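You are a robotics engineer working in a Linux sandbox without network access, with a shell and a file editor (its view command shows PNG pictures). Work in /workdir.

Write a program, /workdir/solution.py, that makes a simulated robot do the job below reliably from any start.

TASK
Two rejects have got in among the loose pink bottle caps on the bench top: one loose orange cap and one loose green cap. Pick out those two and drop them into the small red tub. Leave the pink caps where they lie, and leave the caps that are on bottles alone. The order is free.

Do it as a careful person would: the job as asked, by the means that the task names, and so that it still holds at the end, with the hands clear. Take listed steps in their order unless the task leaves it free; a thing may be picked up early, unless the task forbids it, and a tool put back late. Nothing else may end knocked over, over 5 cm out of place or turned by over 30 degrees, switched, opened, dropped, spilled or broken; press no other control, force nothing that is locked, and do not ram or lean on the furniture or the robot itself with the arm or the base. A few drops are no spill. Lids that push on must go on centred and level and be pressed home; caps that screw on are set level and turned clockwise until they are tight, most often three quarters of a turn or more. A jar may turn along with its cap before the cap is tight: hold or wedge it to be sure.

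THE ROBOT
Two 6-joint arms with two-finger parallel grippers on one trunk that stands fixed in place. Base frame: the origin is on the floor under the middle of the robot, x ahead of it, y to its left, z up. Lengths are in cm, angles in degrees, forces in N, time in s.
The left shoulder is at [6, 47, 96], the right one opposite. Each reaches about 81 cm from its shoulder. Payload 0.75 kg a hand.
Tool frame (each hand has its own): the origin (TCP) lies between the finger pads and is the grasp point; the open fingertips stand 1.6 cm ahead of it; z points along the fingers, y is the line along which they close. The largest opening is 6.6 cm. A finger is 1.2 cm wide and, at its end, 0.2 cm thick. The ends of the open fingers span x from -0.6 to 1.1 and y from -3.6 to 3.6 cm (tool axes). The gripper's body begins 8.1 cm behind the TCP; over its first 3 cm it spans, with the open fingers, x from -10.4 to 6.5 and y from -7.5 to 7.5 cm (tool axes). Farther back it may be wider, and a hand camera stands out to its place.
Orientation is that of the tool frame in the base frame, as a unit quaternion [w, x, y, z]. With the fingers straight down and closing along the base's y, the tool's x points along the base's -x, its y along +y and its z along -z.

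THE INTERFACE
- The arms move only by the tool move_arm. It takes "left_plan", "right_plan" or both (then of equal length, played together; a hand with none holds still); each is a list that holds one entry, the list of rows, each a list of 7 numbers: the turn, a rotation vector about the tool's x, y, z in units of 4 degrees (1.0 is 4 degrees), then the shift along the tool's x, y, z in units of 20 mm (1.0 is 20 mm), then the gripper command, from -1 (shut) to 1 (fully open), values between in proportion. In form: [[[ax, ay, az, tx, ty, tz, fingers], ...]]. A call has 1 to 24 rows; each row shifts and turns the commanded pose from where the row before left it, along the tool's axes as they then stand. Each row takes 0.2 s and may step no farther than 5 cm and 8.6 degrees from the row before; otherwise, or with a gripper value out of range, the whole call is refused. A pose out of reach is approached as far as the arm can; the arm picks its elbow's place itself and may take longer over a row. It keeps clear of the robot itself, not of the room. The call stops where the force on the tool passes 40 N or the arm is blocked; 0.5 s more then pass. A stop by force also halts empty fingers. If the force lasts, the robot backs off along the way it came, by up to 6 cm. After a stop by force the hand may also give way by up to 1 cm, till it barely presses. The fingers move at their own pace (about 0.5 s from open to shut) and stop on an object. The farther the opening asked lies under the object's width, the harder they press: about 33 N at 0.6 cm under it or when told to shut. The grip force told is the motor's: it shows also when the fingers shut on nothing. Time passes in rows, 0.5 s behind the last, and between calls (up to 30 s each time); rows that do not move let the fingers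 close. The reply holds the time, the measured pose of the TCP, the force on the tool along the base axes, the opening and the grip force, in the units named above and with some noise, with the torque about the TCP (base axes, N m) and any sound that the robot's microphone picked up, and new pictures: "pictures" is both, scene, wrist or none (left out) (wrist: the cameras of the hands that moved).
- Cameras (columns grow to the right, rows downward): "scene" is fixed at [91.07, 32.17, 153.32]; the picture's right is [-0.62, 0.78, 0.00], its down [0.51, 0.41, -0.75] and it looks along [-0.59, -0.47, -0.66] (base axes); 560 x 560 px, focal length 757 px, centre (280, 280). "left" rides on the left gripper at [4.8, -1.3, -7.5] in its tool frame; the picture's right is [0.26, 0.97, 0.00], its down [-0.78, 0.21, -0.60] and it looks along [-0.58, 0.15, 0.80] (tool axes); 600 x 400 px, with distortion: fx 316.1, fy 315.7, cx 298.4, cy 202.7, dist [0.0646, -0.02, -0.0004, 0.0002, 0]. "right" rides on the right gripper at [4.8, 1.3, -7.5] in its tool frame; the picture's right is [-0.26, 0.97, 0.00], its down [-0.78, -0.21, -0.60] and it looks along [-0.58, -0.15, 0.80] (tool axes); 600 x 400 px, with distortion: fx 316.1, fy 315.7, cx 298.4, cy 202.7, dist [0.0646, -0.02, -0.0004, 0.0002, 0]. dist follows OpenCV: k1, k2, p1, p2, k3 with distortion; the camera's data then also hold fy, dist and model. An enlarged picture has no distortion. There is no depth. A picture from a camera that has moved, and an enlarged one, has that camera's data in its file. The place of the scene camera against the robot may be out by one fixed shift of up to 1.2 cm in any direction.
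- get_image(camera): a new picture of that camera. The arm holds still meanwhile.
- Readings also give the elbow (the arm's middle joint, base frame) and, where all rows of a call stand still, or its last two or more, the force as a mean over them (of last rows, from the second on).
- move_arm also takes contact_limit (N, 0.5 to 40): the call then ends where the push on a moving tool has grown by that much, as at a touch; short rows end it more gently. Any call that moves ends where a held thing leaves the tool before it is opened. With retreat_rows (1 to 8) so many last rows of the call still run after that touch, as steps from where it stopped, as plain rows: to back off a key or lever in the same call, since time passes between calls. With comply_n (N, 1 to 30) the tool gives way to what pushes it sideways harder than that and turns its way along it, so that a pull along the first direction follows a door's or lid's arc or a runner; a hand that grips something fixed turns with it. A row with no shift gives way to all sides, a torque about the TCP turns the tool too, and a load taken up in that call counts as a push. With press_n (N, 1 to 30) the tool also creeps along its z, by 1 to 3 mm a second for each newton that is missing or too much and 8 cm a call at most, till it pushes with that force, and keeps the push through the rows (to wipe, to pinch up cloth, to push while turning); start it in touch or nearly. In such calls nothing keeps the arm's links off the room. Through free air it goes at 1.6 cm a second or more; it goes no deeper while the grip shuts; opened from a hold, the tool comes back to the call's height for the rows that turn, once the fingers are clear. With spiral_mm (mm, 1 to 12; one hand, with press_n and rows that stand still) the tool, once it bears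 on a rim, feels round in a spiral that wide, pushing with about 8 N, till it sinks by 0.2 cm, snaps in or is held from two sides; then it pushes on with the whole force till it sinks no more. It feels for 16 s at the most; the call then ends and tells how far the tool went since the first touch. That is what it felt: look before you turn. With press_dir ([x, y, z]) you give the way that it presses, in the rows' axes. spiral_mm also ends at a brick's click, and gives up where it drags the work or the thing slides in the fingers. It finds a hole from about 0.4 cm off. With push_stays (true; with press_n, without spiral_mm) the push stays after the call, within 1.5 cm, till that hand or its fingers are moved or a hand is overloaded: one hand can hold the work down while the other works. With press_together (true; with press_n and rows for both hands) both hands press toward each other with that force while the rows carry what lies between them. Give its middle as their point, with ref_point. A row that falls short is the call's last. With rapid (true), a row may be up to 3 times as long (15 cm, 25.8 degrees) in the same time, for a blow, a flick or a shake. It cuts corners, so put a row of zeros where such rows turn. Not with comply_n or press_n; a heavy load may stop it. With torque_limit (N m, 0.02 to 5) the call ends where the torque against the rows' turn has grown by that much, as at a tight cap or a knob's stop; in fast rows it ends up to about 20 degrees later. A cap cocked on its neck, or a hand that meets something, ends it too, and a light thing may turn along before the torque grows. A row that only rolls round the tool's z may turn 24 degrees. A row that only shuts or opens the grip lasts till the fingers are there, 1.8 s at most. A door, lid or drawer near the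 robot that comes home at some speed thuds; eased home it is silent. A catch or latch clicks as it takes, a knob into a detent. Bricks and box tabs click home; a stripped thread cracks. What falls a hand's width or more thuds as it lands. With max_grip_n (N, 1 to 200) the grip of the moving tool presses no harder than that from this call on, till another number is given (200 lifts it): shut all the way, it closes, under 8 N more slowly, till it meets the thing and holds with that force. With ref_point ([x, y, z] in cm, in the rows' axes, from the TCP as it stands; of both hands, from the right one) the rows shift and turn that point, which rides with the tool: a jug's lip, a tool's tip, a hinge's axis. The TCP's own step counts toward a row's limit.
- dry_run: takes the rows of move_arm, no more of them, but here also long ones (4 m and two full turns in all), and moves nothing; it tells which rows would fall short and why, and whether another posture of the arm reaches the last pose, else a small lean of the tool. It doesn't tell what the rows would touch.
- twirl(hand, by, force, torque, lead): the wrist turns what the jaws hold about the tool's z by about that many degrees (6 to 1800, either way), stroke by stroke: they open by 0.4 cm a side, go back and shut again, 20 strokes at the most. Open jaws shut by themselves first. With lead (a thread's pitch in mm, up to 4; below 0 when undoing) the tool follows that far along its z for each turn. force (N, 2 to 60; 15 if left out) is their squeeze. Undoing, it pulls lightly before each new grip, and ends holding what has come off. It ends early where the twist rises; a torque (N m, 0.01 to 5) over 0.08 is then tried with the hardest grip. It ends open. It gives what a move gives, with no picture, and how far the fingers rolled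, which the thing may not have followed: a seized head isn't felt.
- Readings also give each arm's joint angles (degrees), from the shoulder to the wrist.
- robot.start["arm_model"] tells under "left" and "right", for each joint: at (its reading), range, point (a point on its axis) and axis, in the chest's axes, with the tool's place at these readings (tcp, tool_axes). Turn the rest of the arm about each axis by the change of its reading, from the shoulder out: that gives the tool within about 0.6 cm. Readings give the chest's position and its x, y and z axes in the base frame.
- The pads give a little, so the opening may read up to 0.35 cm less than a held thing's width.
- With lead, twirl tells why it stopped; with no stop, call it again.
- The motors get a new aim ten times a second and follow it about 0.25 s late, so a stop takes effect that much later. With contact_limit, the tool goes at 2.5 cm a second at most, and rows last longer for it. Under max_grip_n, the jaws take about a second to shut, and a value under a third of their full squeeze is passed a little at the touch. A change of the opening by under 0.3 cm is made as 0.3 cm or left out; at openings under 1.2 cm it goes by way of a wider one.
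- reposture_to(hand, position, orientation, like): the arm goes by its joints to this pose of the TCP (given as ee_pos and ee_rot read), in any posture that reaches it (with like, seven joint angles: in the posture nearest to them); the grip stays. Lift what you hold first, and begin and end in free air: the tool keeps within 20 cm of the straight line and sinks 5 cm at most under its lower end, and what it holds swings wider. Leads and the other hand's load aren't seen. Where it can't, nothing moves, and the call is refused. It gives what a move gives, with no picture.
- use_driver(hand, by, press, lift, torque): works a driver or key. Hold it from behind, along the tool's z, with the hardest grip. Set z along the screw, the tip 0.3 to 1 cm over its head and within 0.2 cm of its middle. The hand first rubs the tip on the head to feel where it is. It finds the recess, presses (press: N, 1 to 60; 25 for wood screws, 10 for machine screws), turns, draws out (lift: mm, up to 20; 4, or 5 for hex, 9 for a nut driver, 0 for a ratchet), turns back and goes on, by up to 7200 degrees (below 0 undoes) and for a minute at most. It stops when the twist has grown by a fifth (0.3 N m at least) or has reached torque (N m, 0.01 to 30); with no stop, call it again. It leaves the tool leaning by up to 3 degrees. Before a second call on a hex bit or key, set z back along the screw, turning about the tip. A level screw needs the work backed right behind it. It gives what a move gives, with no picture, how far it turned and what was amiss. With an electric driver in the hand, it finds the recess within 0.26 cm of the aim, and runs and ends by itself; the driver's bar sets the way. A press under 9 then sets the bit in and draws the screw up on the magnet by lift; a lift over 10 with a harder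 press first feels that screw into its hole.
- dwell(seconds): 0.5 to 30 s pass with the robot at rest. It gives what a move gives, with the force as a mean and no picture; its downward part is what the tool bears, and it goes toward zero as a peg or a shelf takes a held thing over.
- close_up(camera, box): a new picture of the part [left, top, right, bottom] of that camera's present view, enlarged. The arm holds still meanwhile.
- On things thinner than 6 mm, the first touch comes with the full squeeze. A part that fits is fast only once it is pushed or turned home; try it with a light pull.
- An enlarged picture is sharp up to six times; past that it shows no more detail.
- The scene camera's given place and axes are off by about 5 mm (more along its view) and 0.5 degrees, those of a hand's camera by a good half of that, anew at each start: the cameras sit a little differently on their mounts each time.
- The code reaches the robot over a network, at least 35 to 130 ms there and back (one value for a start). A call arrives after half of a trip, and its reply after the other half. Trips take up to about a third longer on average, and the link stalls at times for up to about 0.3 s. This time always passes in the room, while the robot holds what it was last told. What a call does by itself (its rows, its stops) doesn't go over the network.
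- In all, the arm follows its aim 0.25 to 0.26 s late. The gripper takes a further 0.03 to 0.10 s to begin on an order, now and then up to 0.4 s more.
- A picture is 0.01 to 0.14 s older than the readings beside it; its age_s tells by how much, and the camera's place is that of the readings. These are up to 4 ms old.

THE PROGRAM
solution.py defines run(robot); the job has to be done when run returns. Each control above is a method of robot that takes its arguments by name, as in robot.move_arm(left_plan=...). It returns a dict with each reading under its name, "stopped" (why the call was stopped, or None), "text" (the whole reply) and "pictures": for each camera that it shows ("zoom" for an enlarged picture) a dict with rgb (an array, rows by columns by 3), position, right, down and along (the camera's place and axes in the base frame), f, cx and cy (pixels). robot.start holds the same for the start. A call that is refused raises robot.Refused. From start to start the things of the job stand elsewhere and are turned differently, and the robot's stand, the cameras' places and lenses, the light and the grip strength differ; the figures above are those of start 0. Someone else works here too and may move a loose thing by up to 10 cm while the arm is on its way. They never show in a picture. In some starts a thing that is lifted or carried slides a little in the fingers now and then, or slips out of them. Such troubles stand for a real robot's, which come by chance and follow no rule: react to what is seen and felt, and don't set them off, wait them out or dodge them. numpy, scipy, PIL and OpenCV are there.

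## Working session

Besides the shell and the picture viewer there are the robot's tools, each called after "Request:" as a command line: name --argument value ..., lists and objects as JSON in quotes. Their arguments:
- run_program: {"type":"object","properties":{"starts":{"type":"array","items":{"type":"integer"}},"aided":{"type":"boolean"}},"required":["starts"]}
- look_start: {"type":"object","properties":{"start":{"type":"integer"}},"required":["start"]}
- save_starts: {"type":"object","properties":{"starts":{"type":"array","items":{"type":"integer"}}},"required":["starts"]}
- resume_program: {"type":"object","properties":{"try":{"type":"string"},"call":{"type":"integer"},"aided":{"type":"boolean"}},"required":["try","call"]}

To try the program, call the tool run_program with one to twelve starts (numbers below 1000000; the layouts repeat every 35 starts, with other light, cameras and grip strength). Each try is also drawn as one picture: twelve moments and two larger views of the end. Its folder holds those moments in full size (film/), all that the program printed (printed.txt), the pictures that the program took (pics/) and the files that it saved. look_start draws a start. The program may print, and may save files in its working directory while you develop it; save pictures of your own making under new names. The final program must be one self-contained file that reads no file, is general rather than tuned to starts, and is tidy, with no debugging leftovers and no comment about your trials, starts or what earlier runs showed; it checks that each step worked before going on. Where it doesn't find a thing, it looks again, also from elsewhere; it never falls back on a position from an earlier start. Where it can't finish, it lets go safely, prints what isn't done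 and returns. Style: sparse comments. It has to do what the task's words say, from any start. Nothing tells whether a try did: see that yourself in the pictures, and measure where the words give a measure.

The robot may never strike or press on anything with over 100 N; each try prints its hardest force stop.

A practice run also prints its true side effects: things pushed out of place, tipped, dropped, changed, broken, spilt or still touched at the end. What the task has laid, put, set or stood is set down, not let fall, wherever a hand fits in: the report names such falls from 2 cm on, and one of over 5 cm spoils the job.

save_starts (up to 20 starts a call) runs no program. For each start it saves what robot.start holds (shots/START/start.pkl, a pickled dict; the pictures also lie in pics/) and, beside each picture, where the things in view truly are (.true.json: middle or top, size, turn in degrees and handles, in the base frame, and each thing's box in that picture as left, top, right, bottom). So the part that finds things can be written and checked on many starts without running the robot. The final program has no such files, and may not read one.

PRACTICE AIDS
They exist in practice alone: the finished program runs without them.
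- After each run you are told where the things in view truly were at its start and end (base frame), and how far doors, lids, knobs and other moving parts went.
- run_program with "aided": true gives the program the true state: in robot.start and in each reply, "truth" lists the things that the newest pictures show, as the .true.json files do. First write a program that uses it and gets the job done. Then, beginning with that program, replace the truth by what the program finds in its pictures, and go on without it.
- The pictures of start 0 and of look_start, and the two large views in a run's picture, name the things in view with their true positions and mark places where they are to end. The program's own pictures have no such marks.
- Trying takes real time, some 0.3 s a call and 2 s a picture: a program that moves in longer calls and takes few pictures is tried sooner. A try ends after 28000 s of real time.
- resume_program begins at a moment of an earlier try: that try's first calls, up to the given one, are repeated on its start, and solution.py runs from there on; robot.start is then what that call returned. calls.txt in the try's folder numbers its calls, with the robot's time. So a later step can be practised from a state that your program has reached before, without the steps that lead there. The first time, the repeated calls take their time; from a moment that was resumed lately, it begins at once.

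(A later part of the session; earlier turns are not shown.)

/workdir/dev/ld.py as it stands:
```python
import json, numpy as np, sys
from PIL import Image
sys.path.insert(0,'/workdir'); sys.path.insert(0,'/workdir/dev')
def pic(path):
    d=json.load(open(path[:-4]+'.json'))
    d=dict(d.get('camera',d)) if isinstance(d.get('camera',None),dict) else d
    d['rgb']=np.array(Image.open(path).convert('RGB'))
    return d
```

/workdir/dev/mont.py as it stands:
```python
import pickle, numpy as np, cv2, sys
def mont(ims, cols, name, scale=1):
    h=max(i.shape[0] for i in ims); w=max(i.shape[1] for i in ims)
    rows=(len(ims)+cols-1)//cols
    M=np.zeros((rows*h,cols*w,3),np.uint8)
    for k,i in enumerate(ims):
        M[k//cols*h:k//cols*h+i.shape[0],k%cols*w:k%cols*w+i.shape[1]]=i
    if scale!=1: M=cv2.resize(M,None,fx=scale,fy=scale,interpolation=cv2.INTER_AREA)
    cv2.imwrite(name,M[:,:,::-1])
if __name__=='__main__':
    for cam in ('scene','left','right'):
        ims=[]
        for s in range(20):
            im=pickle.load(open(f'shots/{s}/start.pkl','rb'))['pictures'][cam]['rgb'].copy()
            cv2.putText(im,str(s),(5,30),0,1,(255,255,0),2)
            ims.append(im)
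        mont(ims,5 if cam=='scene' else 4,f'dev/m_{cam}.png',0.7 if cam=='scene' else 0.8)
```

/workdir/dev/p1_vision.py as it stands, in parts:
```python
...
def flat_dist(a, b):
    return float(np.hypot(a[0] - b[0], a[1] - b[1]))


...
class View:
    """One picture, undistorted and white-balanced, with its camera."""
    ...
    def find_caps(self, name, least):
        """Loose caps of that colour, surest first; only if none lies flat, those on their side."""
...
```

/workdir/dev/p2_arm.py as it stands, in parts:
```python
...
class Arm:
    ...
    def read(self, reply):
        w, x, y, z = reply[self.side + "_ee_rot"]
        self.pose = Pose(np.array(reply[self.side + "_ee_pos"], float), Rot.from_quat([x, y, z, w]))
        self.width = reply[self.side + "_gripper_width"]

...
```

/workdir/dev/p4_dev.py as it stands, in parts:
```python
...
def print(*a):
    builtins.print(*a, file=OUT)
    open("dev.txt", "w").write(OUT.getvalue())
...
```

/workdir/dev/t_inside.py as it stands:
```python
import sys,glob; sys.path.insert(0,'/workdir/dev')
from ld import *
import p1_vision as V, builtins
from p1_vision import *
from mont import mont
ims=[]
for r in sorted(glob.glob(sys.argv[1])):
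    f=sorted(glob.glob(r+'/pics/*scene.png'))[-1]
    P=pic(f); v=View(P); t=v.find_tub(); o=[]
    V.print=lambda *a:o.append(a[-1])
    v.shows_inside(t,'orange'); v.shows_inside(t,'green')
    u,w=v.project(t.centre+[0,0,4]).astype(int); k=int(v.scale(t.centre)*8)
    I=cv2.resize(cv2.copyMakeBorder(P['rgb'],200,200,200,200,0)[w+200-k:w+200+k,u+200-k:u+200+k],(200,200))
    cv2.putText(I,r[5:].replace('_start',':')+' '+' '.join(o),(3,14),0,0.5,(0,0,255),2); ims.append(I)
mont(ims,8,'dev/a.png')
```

Request:
run_program --starts '[20,21,22,23,24,25,26,27,28,29,30,31]'

```text
start 20: the program ran to its end; ended at 84 s after 58 calls; force stops 0; side effects: none; picture: runs/016_start20/film.png
truly, at the start (base frame, cm): spare cap middle [61.6, 8.0, 88.8], turned 163.0 degrees; cup middle [53.9, -3.0, 91.0], turned 7.0 degrees; spare cap middle [55.1, -13.2, 88.8], turned 26.0 degrees; spare cap middle [51.0, -23.0, 88.8], turned -90.0 degrees; spare cap middle [62.0, -17.0, 88.8], turned -90.0 degrees
truly, at the end (base frame, cm): spare cap middle [54.8, -4.7, 89.2], turned -176.0 degrees; cup middle [53.9, -3.0, 91.0], turned 7.0 degrees; spare cap middle [53.7, -0.6, 89.2], turned -64.0 degrees; spare cap middle [51.0, 23.0, 88.8], turned -90.0 degrees; spare cap middle [51.0, -23.0, 88.8], turned -90.0 degrees; spare cap middle [61.0, 25.0, 88.8], turned -90.0 degrees; spare cap middle [61.0, 14.0, 88.8], turned -90.0 degrees

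start 21: the program ran to its end; ended at 86 s after 58 calls; force stops 0; side effects: none; picture: runs/016_start21/film.png
truly, at the start (base frame, cm): spare cap middle [51.0, 12.8, 88.8], turned -107.0 degrees; cup middle [57.9, 2.0, 91.0], turned 81.0 degrees; spare cap middle [49.6, -18.6, 88.8], turned -62.0 degrees; spare cap middle [56.0, -23.0, 88.8], turned -90.0 degrees; spare cap middle [56.0, 23.0, 88.8], turned -90.0 degrees; spare cap middle [67.0, -17.0, 88.8], turned -90.0 degrees
truly, at the end (base frame, cm): spare cap middle [60.5, -0.2, 89.2], turned -98.0 degrees; cup middle [57.9, 2.0, 91.0], turned 81.0 degrees; spare cap middle [55.8, 5.4, 89.2], turned 50.0 degrees; spare cap middle [56.0, 23.0, 88.8], turned -90.0 degrees; spare cap middle [56.0, -23.0, 88.8], turned -90.0 degrees; spare cap middle [66.0, 25.0, 88.8], turned -90.0 degrees

start 22: the program ran to its end; ended at 91 s after 58 calls; force stops 0; side effects: none; picture: runs/016_start22/film.png
truly, at the start (base frame, cm): spare cap middle [45.2, 5.6, 88.8], turned -152.0 degrees; cup middle [57.0, -13.3, 91.0], turned -160.0 degrees; spare cap middle [48.2, -25.5, 88.8], turned 135.0 degrees; spare cap middle [51.0, 13.0, 88.8], turned -90.0 degrees; spare cap middle [51.0, -33.0, 88.8], turned -90.0 degrees; spare cap middle [61.0, 4.0, 88.8], turned -90.0 degrees; spare cap middle [61.0, 15.0, 88.8], turned -90.0 degrees; spare cap middle [62.0, -27.0, 88.8], turned -90.0 degrees
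truly, at the end (base frame, cm): spare cap middle [56.7, -13.5, 89.2], turned 176.0 degrees; cup middle [57.0, -13.3, 91.0], turned -160.0 degrees; spare cap middle [59.2, -9.7, 89.2], turned 136.0 degrees; spare cap middle [51.0, -33.0, 88.8], turned -90.0 degrees; spare cap middle [51.0, 13.0, 88.8], turned -90.0 degrees; spare cap middle [62.0, -27.0, 88.8], turned -90.0 degrees; spare cap middle [61.0, 15.0, 88.8], turned -90.0 degrees

start 23: the program ran to its end; ended at 85 s after 58 calls; force stops 0; side effects: none; picture: runs/016_start23/film.png
truly, at the start (base frame, cm): spare cap middle [44.4, 7.2, 88.8], turned -45.0 degrees; cup middle [59.7, -9.9, 91.0], turned -142.0 degrees; spare cap middle [53.9, -25.1, 88.8], turned 150.0 degrees; spare cap middle [51.0, 13.0, 88.8], turned -90.0 degrees; spare cap middle [51.0, -33.0, 88.8], turned -90.0 degrees; spare cap middle [61.0, 4.0, 88.8], turned -90.0 degrees; spare cap middle [62.0, -27.0, 88.8], turned -90.0 degrees; spare cap middle [61.0, 15.0, 88.8], turned -90.0 degrees
truly, at the end (base frame, cm): spare cap middle [59.3, -9.6, 89.2], turned -50.0 degrees; cup middle [59.7, -9.9, 91.0], turned -142.0 degrees; spare cap middle [58.7, -11.7, 90.2], turned 158.0 degrees; spare cap middle [51.0, -33.0, 88.8], turned -90.0 degrees; spare cap middle [51.0, 13.0, 88.8], turned -90.0 degrees; spare cap middle [62.0, -27.0, 88.8], turned -90.0 degrees

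start 24: the program ran to its end; ended at 86 s after 58 calls; force stops 0; side effects: none; picture: runs/016_start24/film.png
truly, at the start (base frame, cm): spare cap middle [45.0, 11.3, 88.8], turned -166.0 degrees; cup middle [53.7, -8.5, 91.0], turned 95.0 degrees; spare cap middle [65.9, -19.6, 88.8], turned 76.0 degrees; spare cap middle [51.0, 13.0, 88.8], turned -90.0 degrees; spare cap middle [51.0, -33.0, 88.8], turned -90.0 degrees; spare cap middle [62.0, -27.0, 88.8], turned -90.0 degrees; spare cap middle [61.0, 4.0, 88.8], turned -90.0 degrees; spare cap middle [61.0, 15.0, 88.8], turned -90.0 degrees
truly, at the end (base frame, cm): spare cap middle [53.6, -8.7, 89.2], turned 176.0 degrees; cup middle [53.7, -8.5, 91.0], turned 95.0 degrees; spare cap middle [56.0, -7.6, 90.1], turned 93.0 degrees; spare cap middle [51.0, -33.0, 88.8], turned -90.0 degrees; spare cap middle [51.0, 13.0, 88.8], turned -90.0 degrees; spare cap middle [62.0, -27.0, 88.8], turned -90.0 degrees; spare cap middle [61.0, 15.0, 88.8], turned -90.0 degrees
truly, parts that move: thickness gauge data key slides from 0 (shut) to 3 (open) mm: -0 at the start, -0 to -0 on the way, -0 at the end

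start 25: the program ran to its end; ended at 87 s after 60 calls; force stops 0; side effects: none; picture: runs/016_start25/film.png
truly, at the start (base frame, cm): spare cap middle [46.8, 8.8, 88.8], turned -102.0 degrees; cup middle [60.5, 1.0, 91.0], turned 105.0 degrees; spare cap middle [44.0, -10.6, 88.8], turned -28.0 degrees; spare cap middle [51.0, -23.0, 88.8], turned -90.0 degrees; spare cap middle [51.0, 23.0, 88.8], turned -90.0 degrees; spare cap middle [61.0, 14.0, 88.8], turned -90.0 degrees; spare cap middle [62.0, -17.0, 88.8], turned -90.0 degrees; spare cap middle [61.0, 25.0, 88.8], turned -90.0 degrees
truly, at the end (base frame, cm): spare cap middle [64.0, 0.1, 89.2], turned 174.0 degrees; cup middle [60.5, 1.0, 91.0], turned 105.0 degrees; spare cap middle [61.0, 4.6, 89.2], turned -65.0 degrees; spare cap middle [51.0, -23.0, 88.8], turned -90.0 degrees; spare cap middle [62.0, -17.0, 88.8], turned -90.0 degrees

start 26: the program ran to its end; ended at 89 s after 58 calls; force stops 0; side effects: none; picture: runs/016_start26/film.png
truly, at the start (base frame, cm): spare cap middle [45.8, 1.5, 88.8], turned -144.0 degrees; cup middle [57.2, -4.3, 91.0], turned -11.0 degrees; spare cap middle [45.3, -15.2, 88.8], turned 139.0 degrees; spare cap middle [51.0, -28.0, 88.8], turned -90.0 degrees; spare cap middle [51.0, 18.0, 88.8], turned -90.0 degrees; spare cap middle [62.0, -22.0, 88.8], turned -90.0 degrees; spare cap middle [61.0, 9.0, 88.8], turned -90.0 degrees; spare cap middle [61.0, 20.0, 88.8], turned -90.0 degrees
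truly, at the end (base frame, cm): spare cap middle [57.4, -4.0, 89.2], turned -125.0 degrees; cup middle [57.2, -4.3, 91.0], turned -11.0 degrees; spare cap middle [57.5, -4.0, 90.8], turned 140.0 degrees; spare cap middle [51.0, 18.0, 88.8], turned -90.0 degrees; spare cap middle [51.0, -28.0, 88.8], turned -90.0 degrees; spare cap middle [61.0, 20.0, 88.8], turned -90.0 degrees

start 27: the program ran to its end; ended at 85 s after 58 calls; force stops 0; side effects: none; picture: runs/016_start27/film.png
truly, at the start (base frame, cm): spare cap middle [49.0, 9.4, 88.8], turned -117.0 degrees; cup middle [60.7, -3.6, 91.0], turned 23.0 degrees; spare cap middle [54.2, -15.5, 88.8], turned -2.0 degrees; spare cap middle [56.0, -28.0, 88.8], turned -90.0 degrees; spare cap middle [67.0, -22.0, 88.8], turned -90.0 degrees
truly, at the end (base frame, cm): spare cap middle [62.5, -0.8, 89.2], turned -48.0 degrees; cup middle [60.7, -3.6, 91.0], turned 23.0 degrees; spare cap middle [63.6, -5.0, 89.2], turned 173.0 degrees; spare cap middle [56.0, -28.0, 88.8], turned -90.0 degrees; spare cap middle [56.0, 18.0, 88.8], turned -90.0 degrees

start 28: the program ran to its end; ended at 103 s after 71 calls; force stops 0; side effects: none; picture: runs/016_start28/film.png
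truly, at the start (base frame, cm): spare cap middle [49.8, 10.8, 88.8], turned -63.0 degrees; cup middle [55.1, -3.9, 91.0], turned -46.0 degrees; spare cap middle [58.5, -20.8, 88.8], turned -119.0 degrees; spare cap middle [56.0, -28.0, 88.8], turned -90.0 degrees; spare cap middle [56.0, 18.0, 88.8], turned -90.0 degrees; spare cap middle [67.0, -22.0, 88.8], turned -90.0 degrees; spare cap middle [66.0, 9.0, 88.8], turned -90.0 degrees
truly, at the end (base frame, cm): spare cap middle [56.0, -4.3, 89.2], turned -18.0 degrees; cup middle [55.1, -3.9, 91.0], turned -46.0 degrees; spare cap middle [56.4, -1.2, 90.1], turned -82.0 degrees; spare cap middle [56.0, -28.0, 88.8], turned -90.0 degrees; spare cap middle [56.0, 18.0, 88.8], turned -90.0 degrees

start 29: the program ran to its end; ended at 85 s after 58 calls; force stops 0; side effects: none; picture: runs/016_start29/film.png
truly, at the start (base frame, cm): spare cap middle [49.7, 6.1, 88.8], turned -82.0 degrees; cup middle [50.7, -6.8, 91.0], turned 93.0 degrees; spare cap middle [62.9, -17.0, 88.8], turned -151.0 degrees; spare cap middle [51.0, -33.0, 88.8], turned -90.0 degrees; spare cap middle [62.0, -27.0, 88.8], turned -90.0 degrees
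truly, at the end (base frame, cm): spare cap middle [53.0, -8.8, 89.2], turned -45.0 degrees; cup middle [50.7, -6.8, 91.0], turned 93.0 degrees; spare cap middle [51.7, -6.8, 90.2], turned -170.0 degrees; spare cap middle [51.0, -33.0, 88.8], turned -90.0 degrees; spare cap middle [51.0, 13.0, 88.8], turned -90.0 degrees; spare cap middle [62.0, -27.0, 88.8], turned -90.0 degrees; spare cap middle [61.0, 15.0, 88.8], turned -90.0 degrees

start 30: the program ran to its end; ended at 84 s after 58 calls; force stops 0; side effects: none; picture: runs/016_start30/film.png
truly, at the start (base frame, cm): spare cap middle [49.4, 13.3, 88.8], turned -82.0 degrees; cup middle [58.9, 1.5, 91.0], turned 20.0 degrees; spare cap middle [58.5, -16.3, 88.8], turned -42.0 degrees; spare cap middle [56.0, -23.0, 88.8], turned -90.0 degrees; spare cap middle [56.0, 23.0, 88.8], turned -90.0 degrees
truly, at the end (base frame, cm): spare cap middle [60.3, -0.9, 90.5], turned -169.0 degrees; cup middle [58.9, 1.5, 91.0], turned 20.0 degrees; spare cap middle [57.3, 3.0, 89.2], turned 114.0 degrees; spare cap middle [56.0, 23.0, 88.8], turned -90.0 degrees; spare cap middle [56.0, -23.0, 88.8], turned -90.0 degrees; spare cap middle [66.0, 25.0, 88.8], turned -90.0 degrees

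start 31: the program ran to its end; ended at 100 s after 69 calls; force stops 0; side effects: none; picture: runs/016_start31/film.png
truly, at the start (base frame, cm): spare cap middle [55.1, 20.7, 88.8], turned -173.0 degrees; cup middle [59.9, -7.7, 91.0], turned 106.0 degrees; spare cap middle [62.4, -21.9, 88.8], turned 165.0 degrees; spare cap middle [61.0, -28.0, 88.8], turned -90.0 degrees
truly, at the end (base frame, cm): spare cap middle [63.1, -9.1, 89.2], turned -99.0 degrees; cup middle [59.9, -7.7, 91.0], turned 106.0 degrees; spare cap middle [61.0, -8.2, 90.2], turned 141.0 degrees; spare cap middle [61.0, -28.0, 88.8], turned -90.0 degrees; spare cap middle [61.0, 18.0, 88.8], turned -90.0 degrees
```

```bash
cd /workdir && for d in runs/015_* runs/016_*; do echo "$d: $(cat $d/printed.txt | tr '\n' '|' | cut -c1-200)"; done; python3 dev/t_inside.py 'runs/016_*'; ls runs/016_start28; cut -c1-170 runs/016_start28/calls.txt
```

```text
runs/015_start117: 
runs/015_start118: 
runs/015_start119: 
runs/015_start120: 
runs/015_start121: 
runs/015_start122: 
runs/015_start123: 
runs/015_start124: 
runs/016_start20: 
runs/016_start21: 
runs/016_start22: 
runs/016_start23: 
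runs/016_start24: 
runs/016_start25: 
runs/016_start26: 
runs/016_start27: 
runs/016_start28: 
runs/016_start29: 
runs/016_start30: 
runs/016_start31: 
calls.txt
film
film.png
pics
printed.txt
solution.py
1 2.9 s move_arm
2 5.3 s move_arm
3 5.4 s get_image
4 9.5 s move_arm
5 9.6 s get_image
6 14.2 s move_arm
7 15.4 s move_arm
8 15.4 s get_image
9 15.6 s get_image
10 17.8 s move_arm
11 17.8 s get_image
12 19.7 s move_arm
13 22.5 s move_arm
14 22.5 s get_image
15 26.8 s move_arm
16 26.9 s get_image
17 31.8 s move_arm
18 33.0 s move_arm
19 33.1 s get_image
20 33.2 s get_image
21 35.8 s move_arm
22 35.8 s get_image
23 37.5 s move_arm
24 37.6 s get_image
25 39.2 s move_arm
26 39.3 s get_image
27 41.4 s move_arm
28 43.8 s move_arm
29 43.8 s get_image
30 43.9 s get_image
31 47.3 s move_arm
32 47.4 s get_image
33 49.6 s move_arm
34 51.2 s move_arm
35 51.2 s get_image
36 53.5 s move_arm
37 55.0 s move_arm
38 56.4 s move_arm
39 60.0 s move_arm
40 60.1 s get_image
41 60.5 s get_image
42 64.8 s move_arm
43 64.9 s get_image
44 68.5 s move_arm
45 69.7 s move_arm
46 69.8 s get_image
47 69.9 s get_image
48 72.9 s move_arm
49 73.0 s get_image
50 74.7 s move_arm
51 74.8 s get_image
52 76.5 s move_arm
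53 76.5 s get_image
54 78.6 s move_arm
55 81.2 s move_arm
56 81.3 s get_image
57 81.4 s get_image
58 85.0 s move_arm
59 85.0 s get_image
60 87.2 s move_arm
61 87.2 s get_image
62 90.1 s move_arm
63 91.7 s move_arm
64 91.7 s get_image
65 93.5 s move_arm
66 95.4 s move_arm
67 96.8 s move_arm
68 100.4 s move_arm
69 100.6 s get_image
70 101.9 s get_image
71 102.5 s get_image
```

View /workdir/dev/a.png

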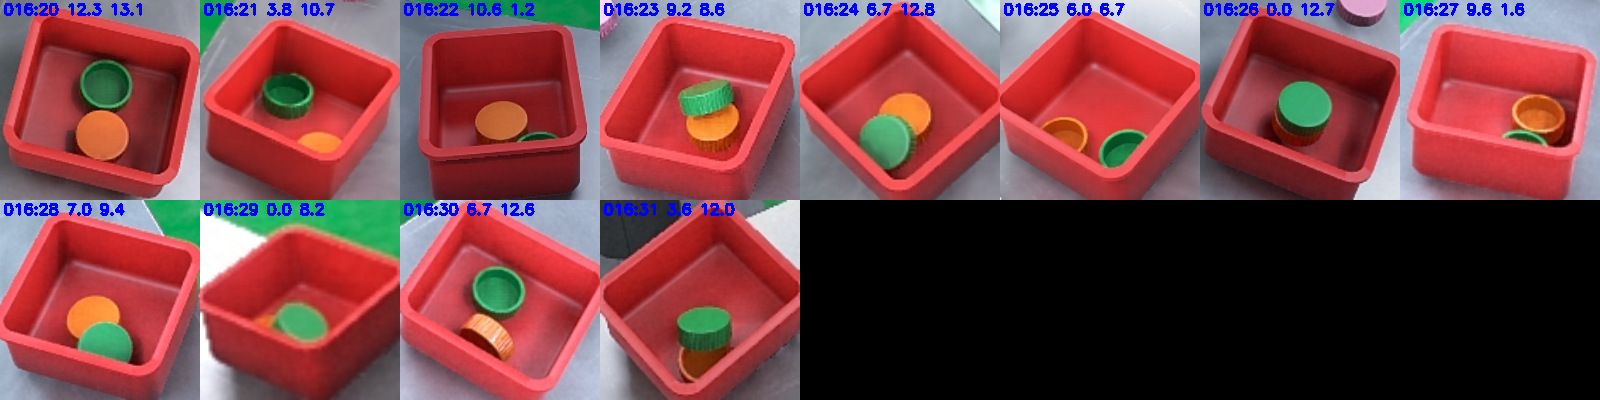

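View /workdir/runs/016_start28/film.png

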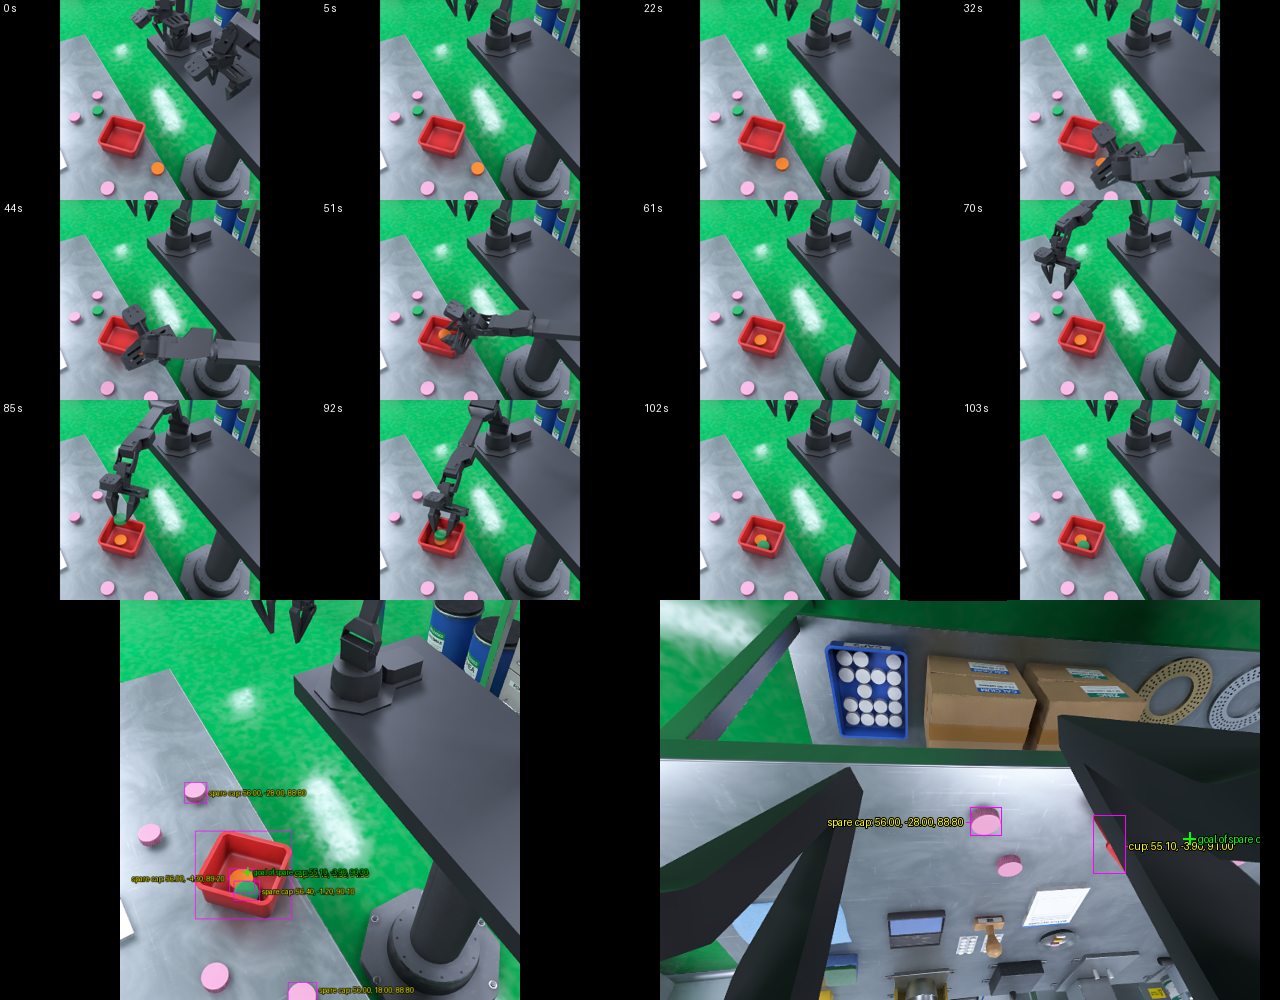

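Request:
run_program --starts '[32,33,34,55,56,57,58,59,60,61,62,63]'

```text
start 32: the program ran to its end; ended at 88 s after 58 calls; force stops 0; side effects: none; picture: runs/017_start32/film.png
truly, at the start (base frame, cm): spare cap middle [52.0, 16.8, 88.8], turned -63.0 degrees; cup middle [62.6, 3.5, 91.0], turned 95.0 degrees; spare cap middle [46.9, -12.7, 88.8], turned -132.0 degrees; spare cap middle [51.0, 23.0, 88.8], turned -90.0 degrees; spare cap middle [51.0, -23.0, 88.8], turned -90.0 degrees; spare cap middle [61.0, 14.0, 88.8], turned -90.0 degrees; spare cap middle [61.0, 25.0, 88.8], turned -90.0 degrees; spare cap middle [62.0, -17.0, 88.8], turned -90.0 degrees
truly, at the end (base frame, cm): spare cap middle [60.9, -1.1, 90.5], turned -4.0 degrees; cup middle [62.6, 3.5, 91.0], turned 95.0 degrees; spare cap middle [65.5, 3.2, 89.2], turned 26.0 degrees; spare cap middle [51.0, 23.0, 88.8], turned -90.0 degrees; spare cap middle [61.0, 25.0, 88.8], turned -90.0 degrees; spare cap middle [51.0, -23.0, 88.8], turned -90.0 degrees

start 33: the program ran to its end; ended at 121 s after 75 calls; force stops 0; side effects: none; picture: runs/017_start33/film.png
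truly, at the start (base frame, cm): spare cap middle [58.9, 9.8, 88.8], turned 0.0 degrees; cup middle [59.3, -0.5, 91.0], turned 10.0 degrees; spare cap middle [58.7, -12.3, 88.8], turned 27.0 degrees; spare cap middle [56.0, -23.0, 88.8], turned -90.0 degrees
truly, at the end (base frame, cm): spare cap middle [63.3, -2.0, 89.2], turned 12.0 degrees; cup middle [59.3, -0.5, 91.0], turned 10.0 degrees; spare cap middle [61.8, 2.6, 89.2], turned -9.0 degrees; spare cap middle [56.0, -23.0, 88.8], turned -90.0 degrees; spare cap middle [56.0, 23.0, 88.8], turned -90.0 degrees; spare cap middle [66.0, 25.0, 88.8], turned -90.0 degrees

start 34: the program ran to its end; ended at 84 s after 58 calls; force stops 0; side effects: none; picture: runs/017_start34/film.png
truly, at the start (base frame, cm): spare cap middle [54.6, 14.2, 88.8], turned 148.0 degrees; cup middle [58.8, 0.4, 91.0], turned -145.0 degrees; spare cap middle [56.6, -14.6, 88.8], turned -56.0 degrees; spare cap middle [56.0, -23.0, 88.8], turned -90.0 degrees; spare cap middle [56.0, 23.0, 88.8], turned -90.0 degrees
truly, at the end (base frame, cm): spare cap middle [61.8, -1.4, 90.4], turned 2.0 degrees; cup middle [58.8, 0.4, 91.0], turned -145.0 degrees; spare cap middle [58.0, 0.4, 89.2], turned -47.0 degrees; spare cap middle [56.0, -23.0, 88.8], turned -90.0 degrees; spare cap middle [56.0, 23.0, 88.8], turned -90.0 degrees; spare cap middle [66.0, 25.0, 88.8], turned -90.0 degrees

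start 55: the program ran to its end; ended at 108 s after 69 calls; force stops 0; side effects: none; picture: runs/017_start55/film.png
truly, at the start (base frame, cm): spare cap middle [61.6, 8.0, 88.8], turned 163.0 degrees; cup middle [53.9, -3.0, 91.0], turned 7.0 degrees; spare cap middle [55.1, -13.2, 88.8], turned 26.0 degrees; spare cap middle [51.0, -23.0, 88.8], turned -90.0 degrees; spare cap middle [62.0, -17.0, 88.8], turned -90.0 degrees
truly, at the end (base frame, cm): spare cap middle [56.4, -5.9, 90.5], turned -163.0 degrees; cup middle [53.9, -3.0, 91.0], turned 7.0 degrees; spare cap middle [54.9, -2.0, 89.2], turned 4.0 degrees; spare cap middle [51.0, -23.0, 88.8], turned -90.0 degrees; spare cap middle [51.0, 23.0, 88.8], turned -90.0 degrees; spare cap middle [61.0, 25.0, 88.8], turned -90.0 degrees; spare cap middle [62.0, -17.0, 88.8], turned -90.0 degrees

start 56: the program ran to its end; ended at 86 s after 58 calls; force stops 0; side effects: none; picture: runs/017_start56/film.png
truly, at the start (base frame, cm): spare cap middle [51.0, 12.8, 88.8], turned -107.0 degrees; cup middle [57.9, 2.0, 91.0], turned 81.0 degrees; spare cap middle [49.6, -18.6, 88.8], turned -62.0 degrees; spare cap middle [56.0, -23.0, 88.8], turned -90.0 degrees
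truly, at the end (base frame, cm): spare cap middle [59.0, 0.6, 89.2], turned -80.0 degrees; cup middle [57.9, 2.0, 91.0], turned 81.0 degrees; spare cap middle [57.0, 2.0, 90.2], turned -49.0 degrees; spare cap middle [56.0, 23.0, 88.8], turned -90.0 degrees; spare cap middle [56.0, -23.0, 88.8], turned -90.0 degrees; spare cap middle [66.0, 25.0, 88.8], turned -90.0 degrees

start 57: the program ran to its end; ended at 95 s after 61 calls; force stops 0; side effects: none; picture: runs/017_start57/film.png
truly, at the start (base frame, cm): spare cap middle [45.2, 5.6, 88.8], turned -152.0 degrees; cup middle [57.0, -13.3, 91.0], turned -160.0 degrees; spare cap middle [48.2, -25.5, 88.8], turned 136.0 degrees; spare cap middle [51.0, 13.0, 88.8], turned -90.0 degrees; spare cap middle [51.0, -33.0, 88.8], turned -90.0 degrees; spare cap middle [61.0, 4.0, 88.8], turned -90.0 degrees; spare cap middle [62.0, -27.0, 88.8], turned -90.0 degrees; spare cap middle [61.0, 15.0, 88.8], turned -90.0 degrees
truly, at the end (base frame, cm): spare cap middle [56.3, -13.8, 89.2], turned 178.0 degrees; cup middle [57.0, -13.3, 91.0], turned -160.0 degrees; spare cap middle [59.1, -9.8, 89.2], turned -54.0 degrees; spare cap middle [51.0, -33.0, 88.8], turned -90.0 degrees; spare cap middle [51.0, 13.0, 88.8], turned -90.0 degrees; spare cap middle [62.0, -27.0, 88.8], turned -90.0 degrees

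start 58: the program ran to its end; ended at 88 s after 58 calls; force stops 0; side effects: none; picture: runs/017_start58/film.png
truly, at the start (base frame, cm): spare cap middle [44.4, 7.2, 88.8], turned -45.0 degrees; cup middle [59.7, -9.9, 91.0], turned -142.0 degrees; spare cap middle [53.9, -25.1, 88.8], turned 150.0 degrees; spare cap middle [51.0, 13.0, 88.8], turned -90.0 degrees; spare cap middle [51.0, -33.0, 88.8], turned -90.0 degrees; spare cap middle [62.0, -27.0, 88.8], turned -90.0 degrees; spare cap middle [61.0, 4.0, 88.8], turned -90.0 degrees; spare cap middle [61.0, 15.0, 88.8], turned -90.0 degrees
truly, at the end (base frame, cm): spare cap middle [57.5, -11.1, 89.2], turned -62.0 degrees; cup middle [59.7, -9.9, 91.0], turned -142.0 degrees; spare cap middle [61.5, -9.6, 89.2], turned 160.0 degrees; spare cap middle [51.0, -33.0, 88.8], turned -90.0 degrees; spare cap middle [51.0, 13.0, 88.8], turned -90.0 degrees; spare cap middle [62.0, -27.0, 88.8], turned -90.0 degrees

start 59: the program ran to its end; ended at 106 s after 71 calls; force stops 0; side effects: none; picture: runs/017_start59/film.png
truly, at the start (base frame, cm): spare cap middle [45.0, 11.3, 88.8], turned -166.0 degrees; cup middle [53.7, -8.5, 91.0], turned 95.0 degrees; spare cap middle [65.9, -19.6, 88.8], turned 76.0 degrees; spare cap middle [51.0, 13.0, 88.8], turned -90.0 degrees; spare cap middle [51.0, -33.0, 88.8], turned -90.0 degrees; spare cap middle [61.0, 4.0, 88.8], turned -90.0 degrees; spare cap middle [61.0, 15.0, 88.8], turned -90.0 degrees; spare cap middle [62.0, -27.0, 88.8], turned -90.0 degrees
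truly, at the end (base frame, cm): spare cap middle [56.1, -10.0, 89.2], turned -110.0 degrees; cup middle [53.7, -8.5, 91.0], turned 95.0 degrees; spare cap middle [54.1, -8.1, 90.1], turned 61.0 degrees; spare cap middle [51.0, -33.0, 88.8], turned -90.0 degrees; spare cap middle [51.0, 13.0, 88.8], turned -90.0 degrees; spare cap middle [62.0, -27.0, 88.8], turned -90.0 degrees

start 60: the program ran to its end; ended at 113 s after 72 calls; force stops 0; side effects: none; picture: runs/017_start60/film.png
truly, at the start (base frame, cm): spare cap middle [46.8, 8.8, 88.8], turned -102.0 degrees; cup middle [60.5, 1.0, 91.0], turned 105.0 degrees; spare cap middle [44.0, -10.6, 88.8], turned -28.0 degrees; spare cap middle [51.0, 23.0, 88.8], turned -90.0 degrees; spare cap middle [51.0, -23.0, 88.8], turned -90.0 degrees; spare cap middle [61.0, 14.0, 88.8], turned -90.0 degrees; spare cap middle [61.0, 25.0, 88.8], turned -90.0 degrees; spare cap middle [62.0, -17.0, 88.8], turned -90.0 degrees
truly, at the end (base frame, cm): spare cap middle [60.9, -2.4, 89.2], turned 177.0 degrees; cup middle [60.5, 1.0, 91.0], turned 105.0 degrees; spare cap middle [63.8, 2.8, 90.6], turned -163.0 degrees; spare cap middle [51.0, 23.0, 88.8], turned -90.0 degrees; spare cap middle [51.0, -23.0, 88.8], turned -90.0 degrees; spare cap middle [61.0, 25.0, 88.8], turned -90.0 degrees; spare cap middle [62.0, -17.0, 88.8], turned -90.0 degrees

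start 61: the program ran to its end; ended at 84 s after 58 calls; force stops 0; side effects: none; picture: runs/017_start61/film.png
truly, at the start (base frame, cm): spare cap middle [45.8, 1.5, 88.8], turned -144.0 degrees; cup middle [57.2, -4.3, 91.0], turned -11.0 degrees; spare cap middle [45.3, -15.2, 88.8], turned 139.0 degrees; spare cap middle [51.0, 18.0, 88.8], turned -90.0 degrees; spare cap middle [51.0, -28.0, 88.8], turned -90.0 degrees; spare cap middle [61.0, 9.0, 88.8], turned -90.0 degrees; spare cap middle [61.0, 20.0, 88.8], turned -90.0 degrees; spare cap middle [62.0, -22.0, 88.8], turned -90.0 degrees
truly, at the end (base frame, cm): spare cap middle [57.7, -3.7, 89.2], turned -124.0 degrees; cup middle [57.2, -4.3, 91.0], turned -11.0 degrees; spare cap middle [57.7, -3.5, 90.8], turned 150.0 degrees; spare cap middle [51.0, -28.0, 88.8], turned -90.0 degrees; spare cap middle [51.0, 18.0, 88.8], turned -90.0 degrees; spare cap middle [62.0, -22.0, 88.8], turned -90.0 degrees; spare cap middle [61.0, 20.0, 88.8], turned -90.0 degrees

start 62: the program ran to its end; ended at 85 s after 60 calls; force stops 0; side effects: none; picture: runs/017_start62/film.png
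truly, at the start (base frame, cm): spare cap middle [49.0, 9.4, 88.8], turned -117.0 degrees; cup middle [60.7, -3.6, 91.0], turned 23.0 degrees; spare cap middle [54.2, -15.5, 88.8], turned -2.0 degrees; spare cap middle [56.0, -28.0, 88.8], turned -90.0 degrees; spare cap middle [56.0, 18.0, 88.8], turned -90.0 degrees; spare cap middle [67.0, -22.0, 88.8], turned -90.0 degrees
truly, at the end (base frame, cm): spare cap middle [62.4, 0.1, 89.2], turned 65.0 degrees; cup middle [60.7, -3.6, 91.0], turned 23.0 degrees; spare cap middle [62.8, -5.4, 89.2], turned -141.0 degrees; spare cap middle [56.0, -28.0, 88.8], turned -90.0 degrees; spare cap middle [56.0, 18.0, 88.8], turned -90.0 degrees

start 63: the program ran to its end; ended at 86 s after 60 calls; force stops 0; side effects: none; picture: runs/017_start63/film.png
truly, at the start (base frame, cm): spare cap middle [49.8, 10.8, 88.8], turned -63.0 degrees; cup middle [55.1, -3.9, 91.0], turned -46.0 degrees; spare cap middle [58.5, -20.8, 88.8], turned -119.0 degrees; spare cap middle [56.0, 18.0, 88.8], turned -90.0 degrees; spare cap middle [56.0, -28.0, 88.8], turned -90.0 degrees; spare cap middle [66.0, 9.0, 88.8], turned -90.0 degrees
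truly, at the end (base frame, cm): spare cap middle [55.9, -4.4, 89.2], turned -26.0 degrees; cup middle [55.1, -3.9, 91.0], turned -46.0 degrees; spare cap middle [53.9, -0.7, 89.2], turned -74.0 degrees; spare cap middle [56.0, -28.0, 88.8], turned -90.0 degrees; spare cap middle [56.0, 18.0, 88.8], turned -90.0 degrees
```

```bash
cd /workdir && for d in runs/017_*; do echo "$d: $(cat $d/printed.txt | tr '\n' '|' | cut -c1-200)"; done; python3 dev/t_inside.py 'runs/017_*'; for s in 33 57 60; do echo; echo $s; ls runs/017_start$s/pics | grep png | tr '\n' ' '; done
```

```text
runs/017_start32: 
runs/017_start33: 
runs/017_start34: 
runs/017_start55: 
runs/017_start56: 
runs/017_start57: 
runs/017_start58: 
runs/017_start59: 
runs/017_start60: 
runs/017_start61: 
runs/017_start62: 
runs/017_start63: 

33
000_left.png 000_right.png 000_scene.png 004_scene.png 006_right.png 010_left.png 014_left.png 015_scene.png 017_left.png 019_left.png 022_left.png 026_left.png 027_scene.png 029_scene.png 032_scene.png 038_scene.png 040_left.png 043_scene.png 045_right.png 050_right.png 051_scene.png 053_right.png 057_scene.png 059_right.png 063_right.png 064_scene.png 066_right.png 068_right.png 071_right.png 074_right.png 076_scene.png 078_scene.png 081_scene.png 087_scene.png 088_scene.png 089_scene.png 
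57
000_left.png 000_right.png 000_scene.png 004_scene.png 006_right.png 010_right.png 011_scene.png 013_right.png 015_right.png 018_right.png 021_right.png 022_scene.png 024_scene.png 027_scene.png 033_scene.png 034_scene.png 036_right.png 040_right.png 041_scene.png 043_right.png 045_right.png 048_right.png 051_right.png 052_scene.png 054_scene.png 057_scene.png 063_scene.png 065_right.png 068_scene.png 069_scene.png 
60
000_left.png 000_right.png 000_scene.png 004_scene.png 007_left.png 011_left.png 012_scene.png 014_left.png 018_scene.png 020_left.png 025_left.png 026_scene.png 028_left.png 030_left.png 033_left.png 036_left.png 037_scene.png 039_scene.png 042_scene.png 048_scene.png 049_scene.png 051_right.png 055_right.png 056_scene.png 058_right.png 060_right.png 063_right.png 066_right.png 067_scene.png 069_scene.png 072_scene.png 078_scene.png 080_right.png 083_scene.png 084_scene.png 
```

View /workdir/dev/a.png

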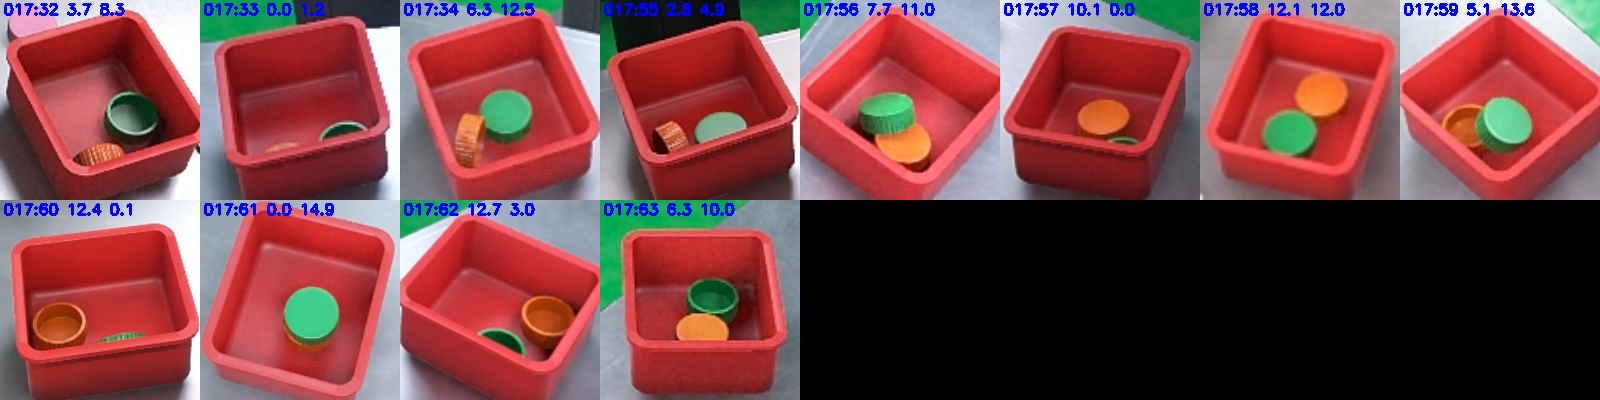

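View /workdir/runs/017_start33/film.png

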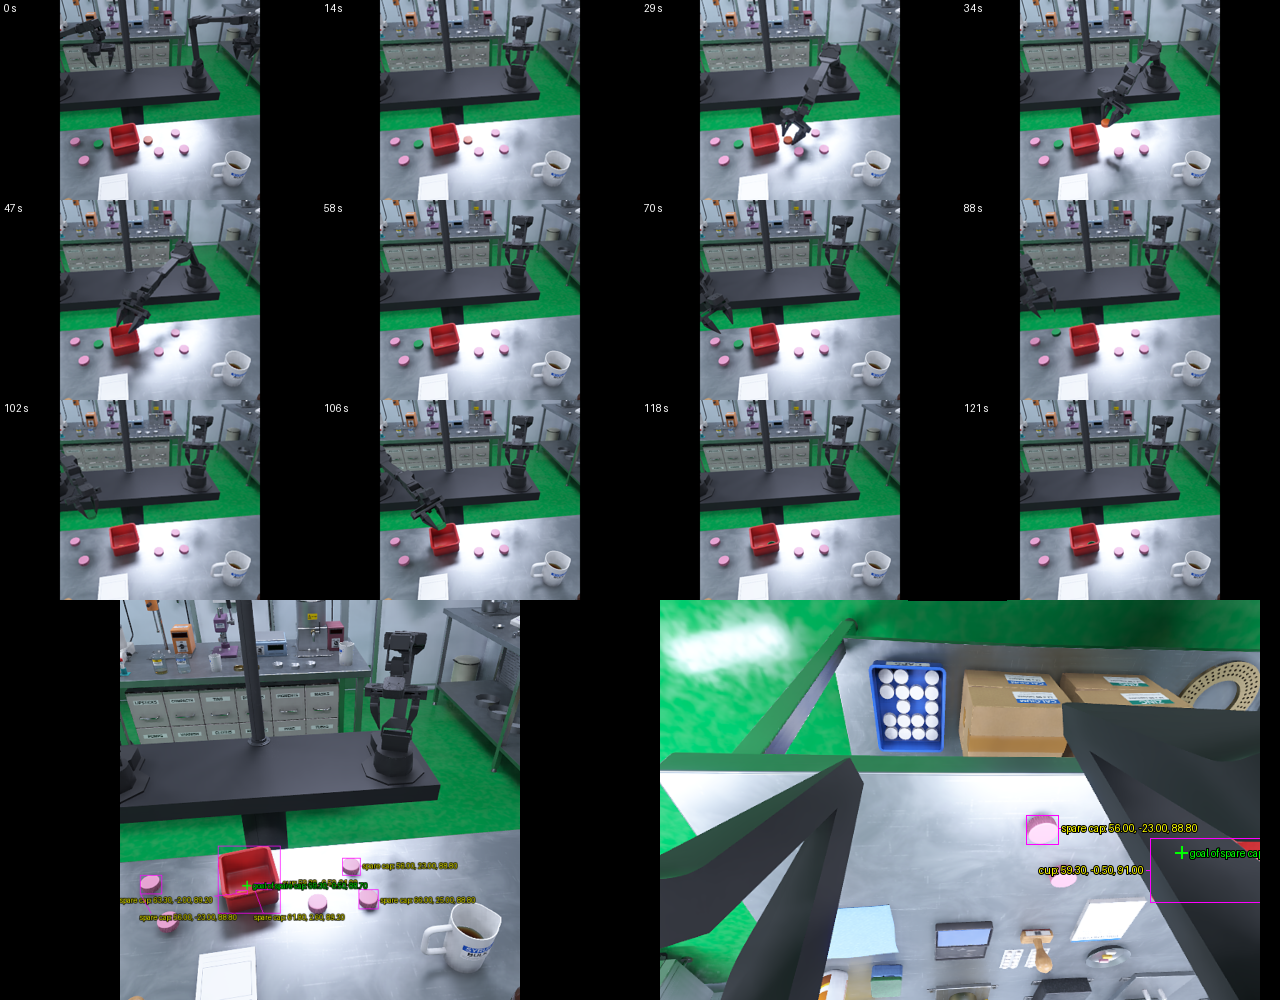

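```bash
cd /workdir && cat > dev/t_moved.py <<'E'
import sys,glob,os
sys.path[:0]=['/workdir','/workdir/dev']
import numpy as np, solution as S
from ld import pic
for d in sorted(sum((glob.glob(g) for g in sys.argv[1:]),[])):
    n=len(open(d+'/calls.txt').read().strip().split('\n'))
    if n<64: continue
    out=[]
    for c in S.REJECTS:
        last=None
        for p in sorted(glob.glob(d+'/pics/*_scene.png')):
            v=S.View(pic(p)); f=v.find_caps(c,0.7)
            if f and (last is None or S.flat_dist(f[0].centre,last)>0.7):
                last=f[0].centre; out.append(f"{c[0]}{os.path.basename(p)[:3]}:{last[0]:.1f},{last[1]:.1f}")
    print(d,n,' '.join(out))
E
python3 dev/t_moved.py 'runs/015_*' 'runs/016_*' 'runs/017_*'
```

```text
runs/015_start118 69 o000:53.2,3.7 o017:56.5,11.8 o037:43.2,-25.3 o040:46.5,-20.9 g000:46.4,-24.4 g067:36.1,-49.9
runs/015_start120 67 o000:51.1,5.8 o015:52.8,0.8 o038:48.4,-12.5 g072:57.6,-8.0
runs/015_start122 69 o000:55.5,10.4 g000:65.8,-14.0 g041:60.6,-12.9 g047:57.7,-12.3 g067:60.8,6.5 g070:61.4,3.7 g076:63.8,3.0
runs/016_start28 71 o000:50.8,12.5 o017:54.4,8.8 g000:59.5,-18.9 g072:56.1,-5.1
runs/016_start31 69 o000:55.0,19.3 o017:62.1,24.1 g000:62.4,-23.0
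runs/017_start33 75 o027:46.8,10.2 g000:58.7,-11.1 g057:51.2,-13.2
runs/017_start55 69 o000:62.2,7.7 o017:54.6,5.9 g000:55.8,-13.2 g068:42.0,-1.1 g071:51.0,-2.0
runs/017_start59 71 o000:46.0,9.4 o017:47.0,4.0 o038:48.1,-16.4 g000:66.7,-21.4 g071:50.7,-17.9 g074:53.9,-12.1 g082:54.6,-9.9
runs/017_start60 72 o000:47.2,7.2 o018:51.5,14.6 g072:55.3,-2.3
```

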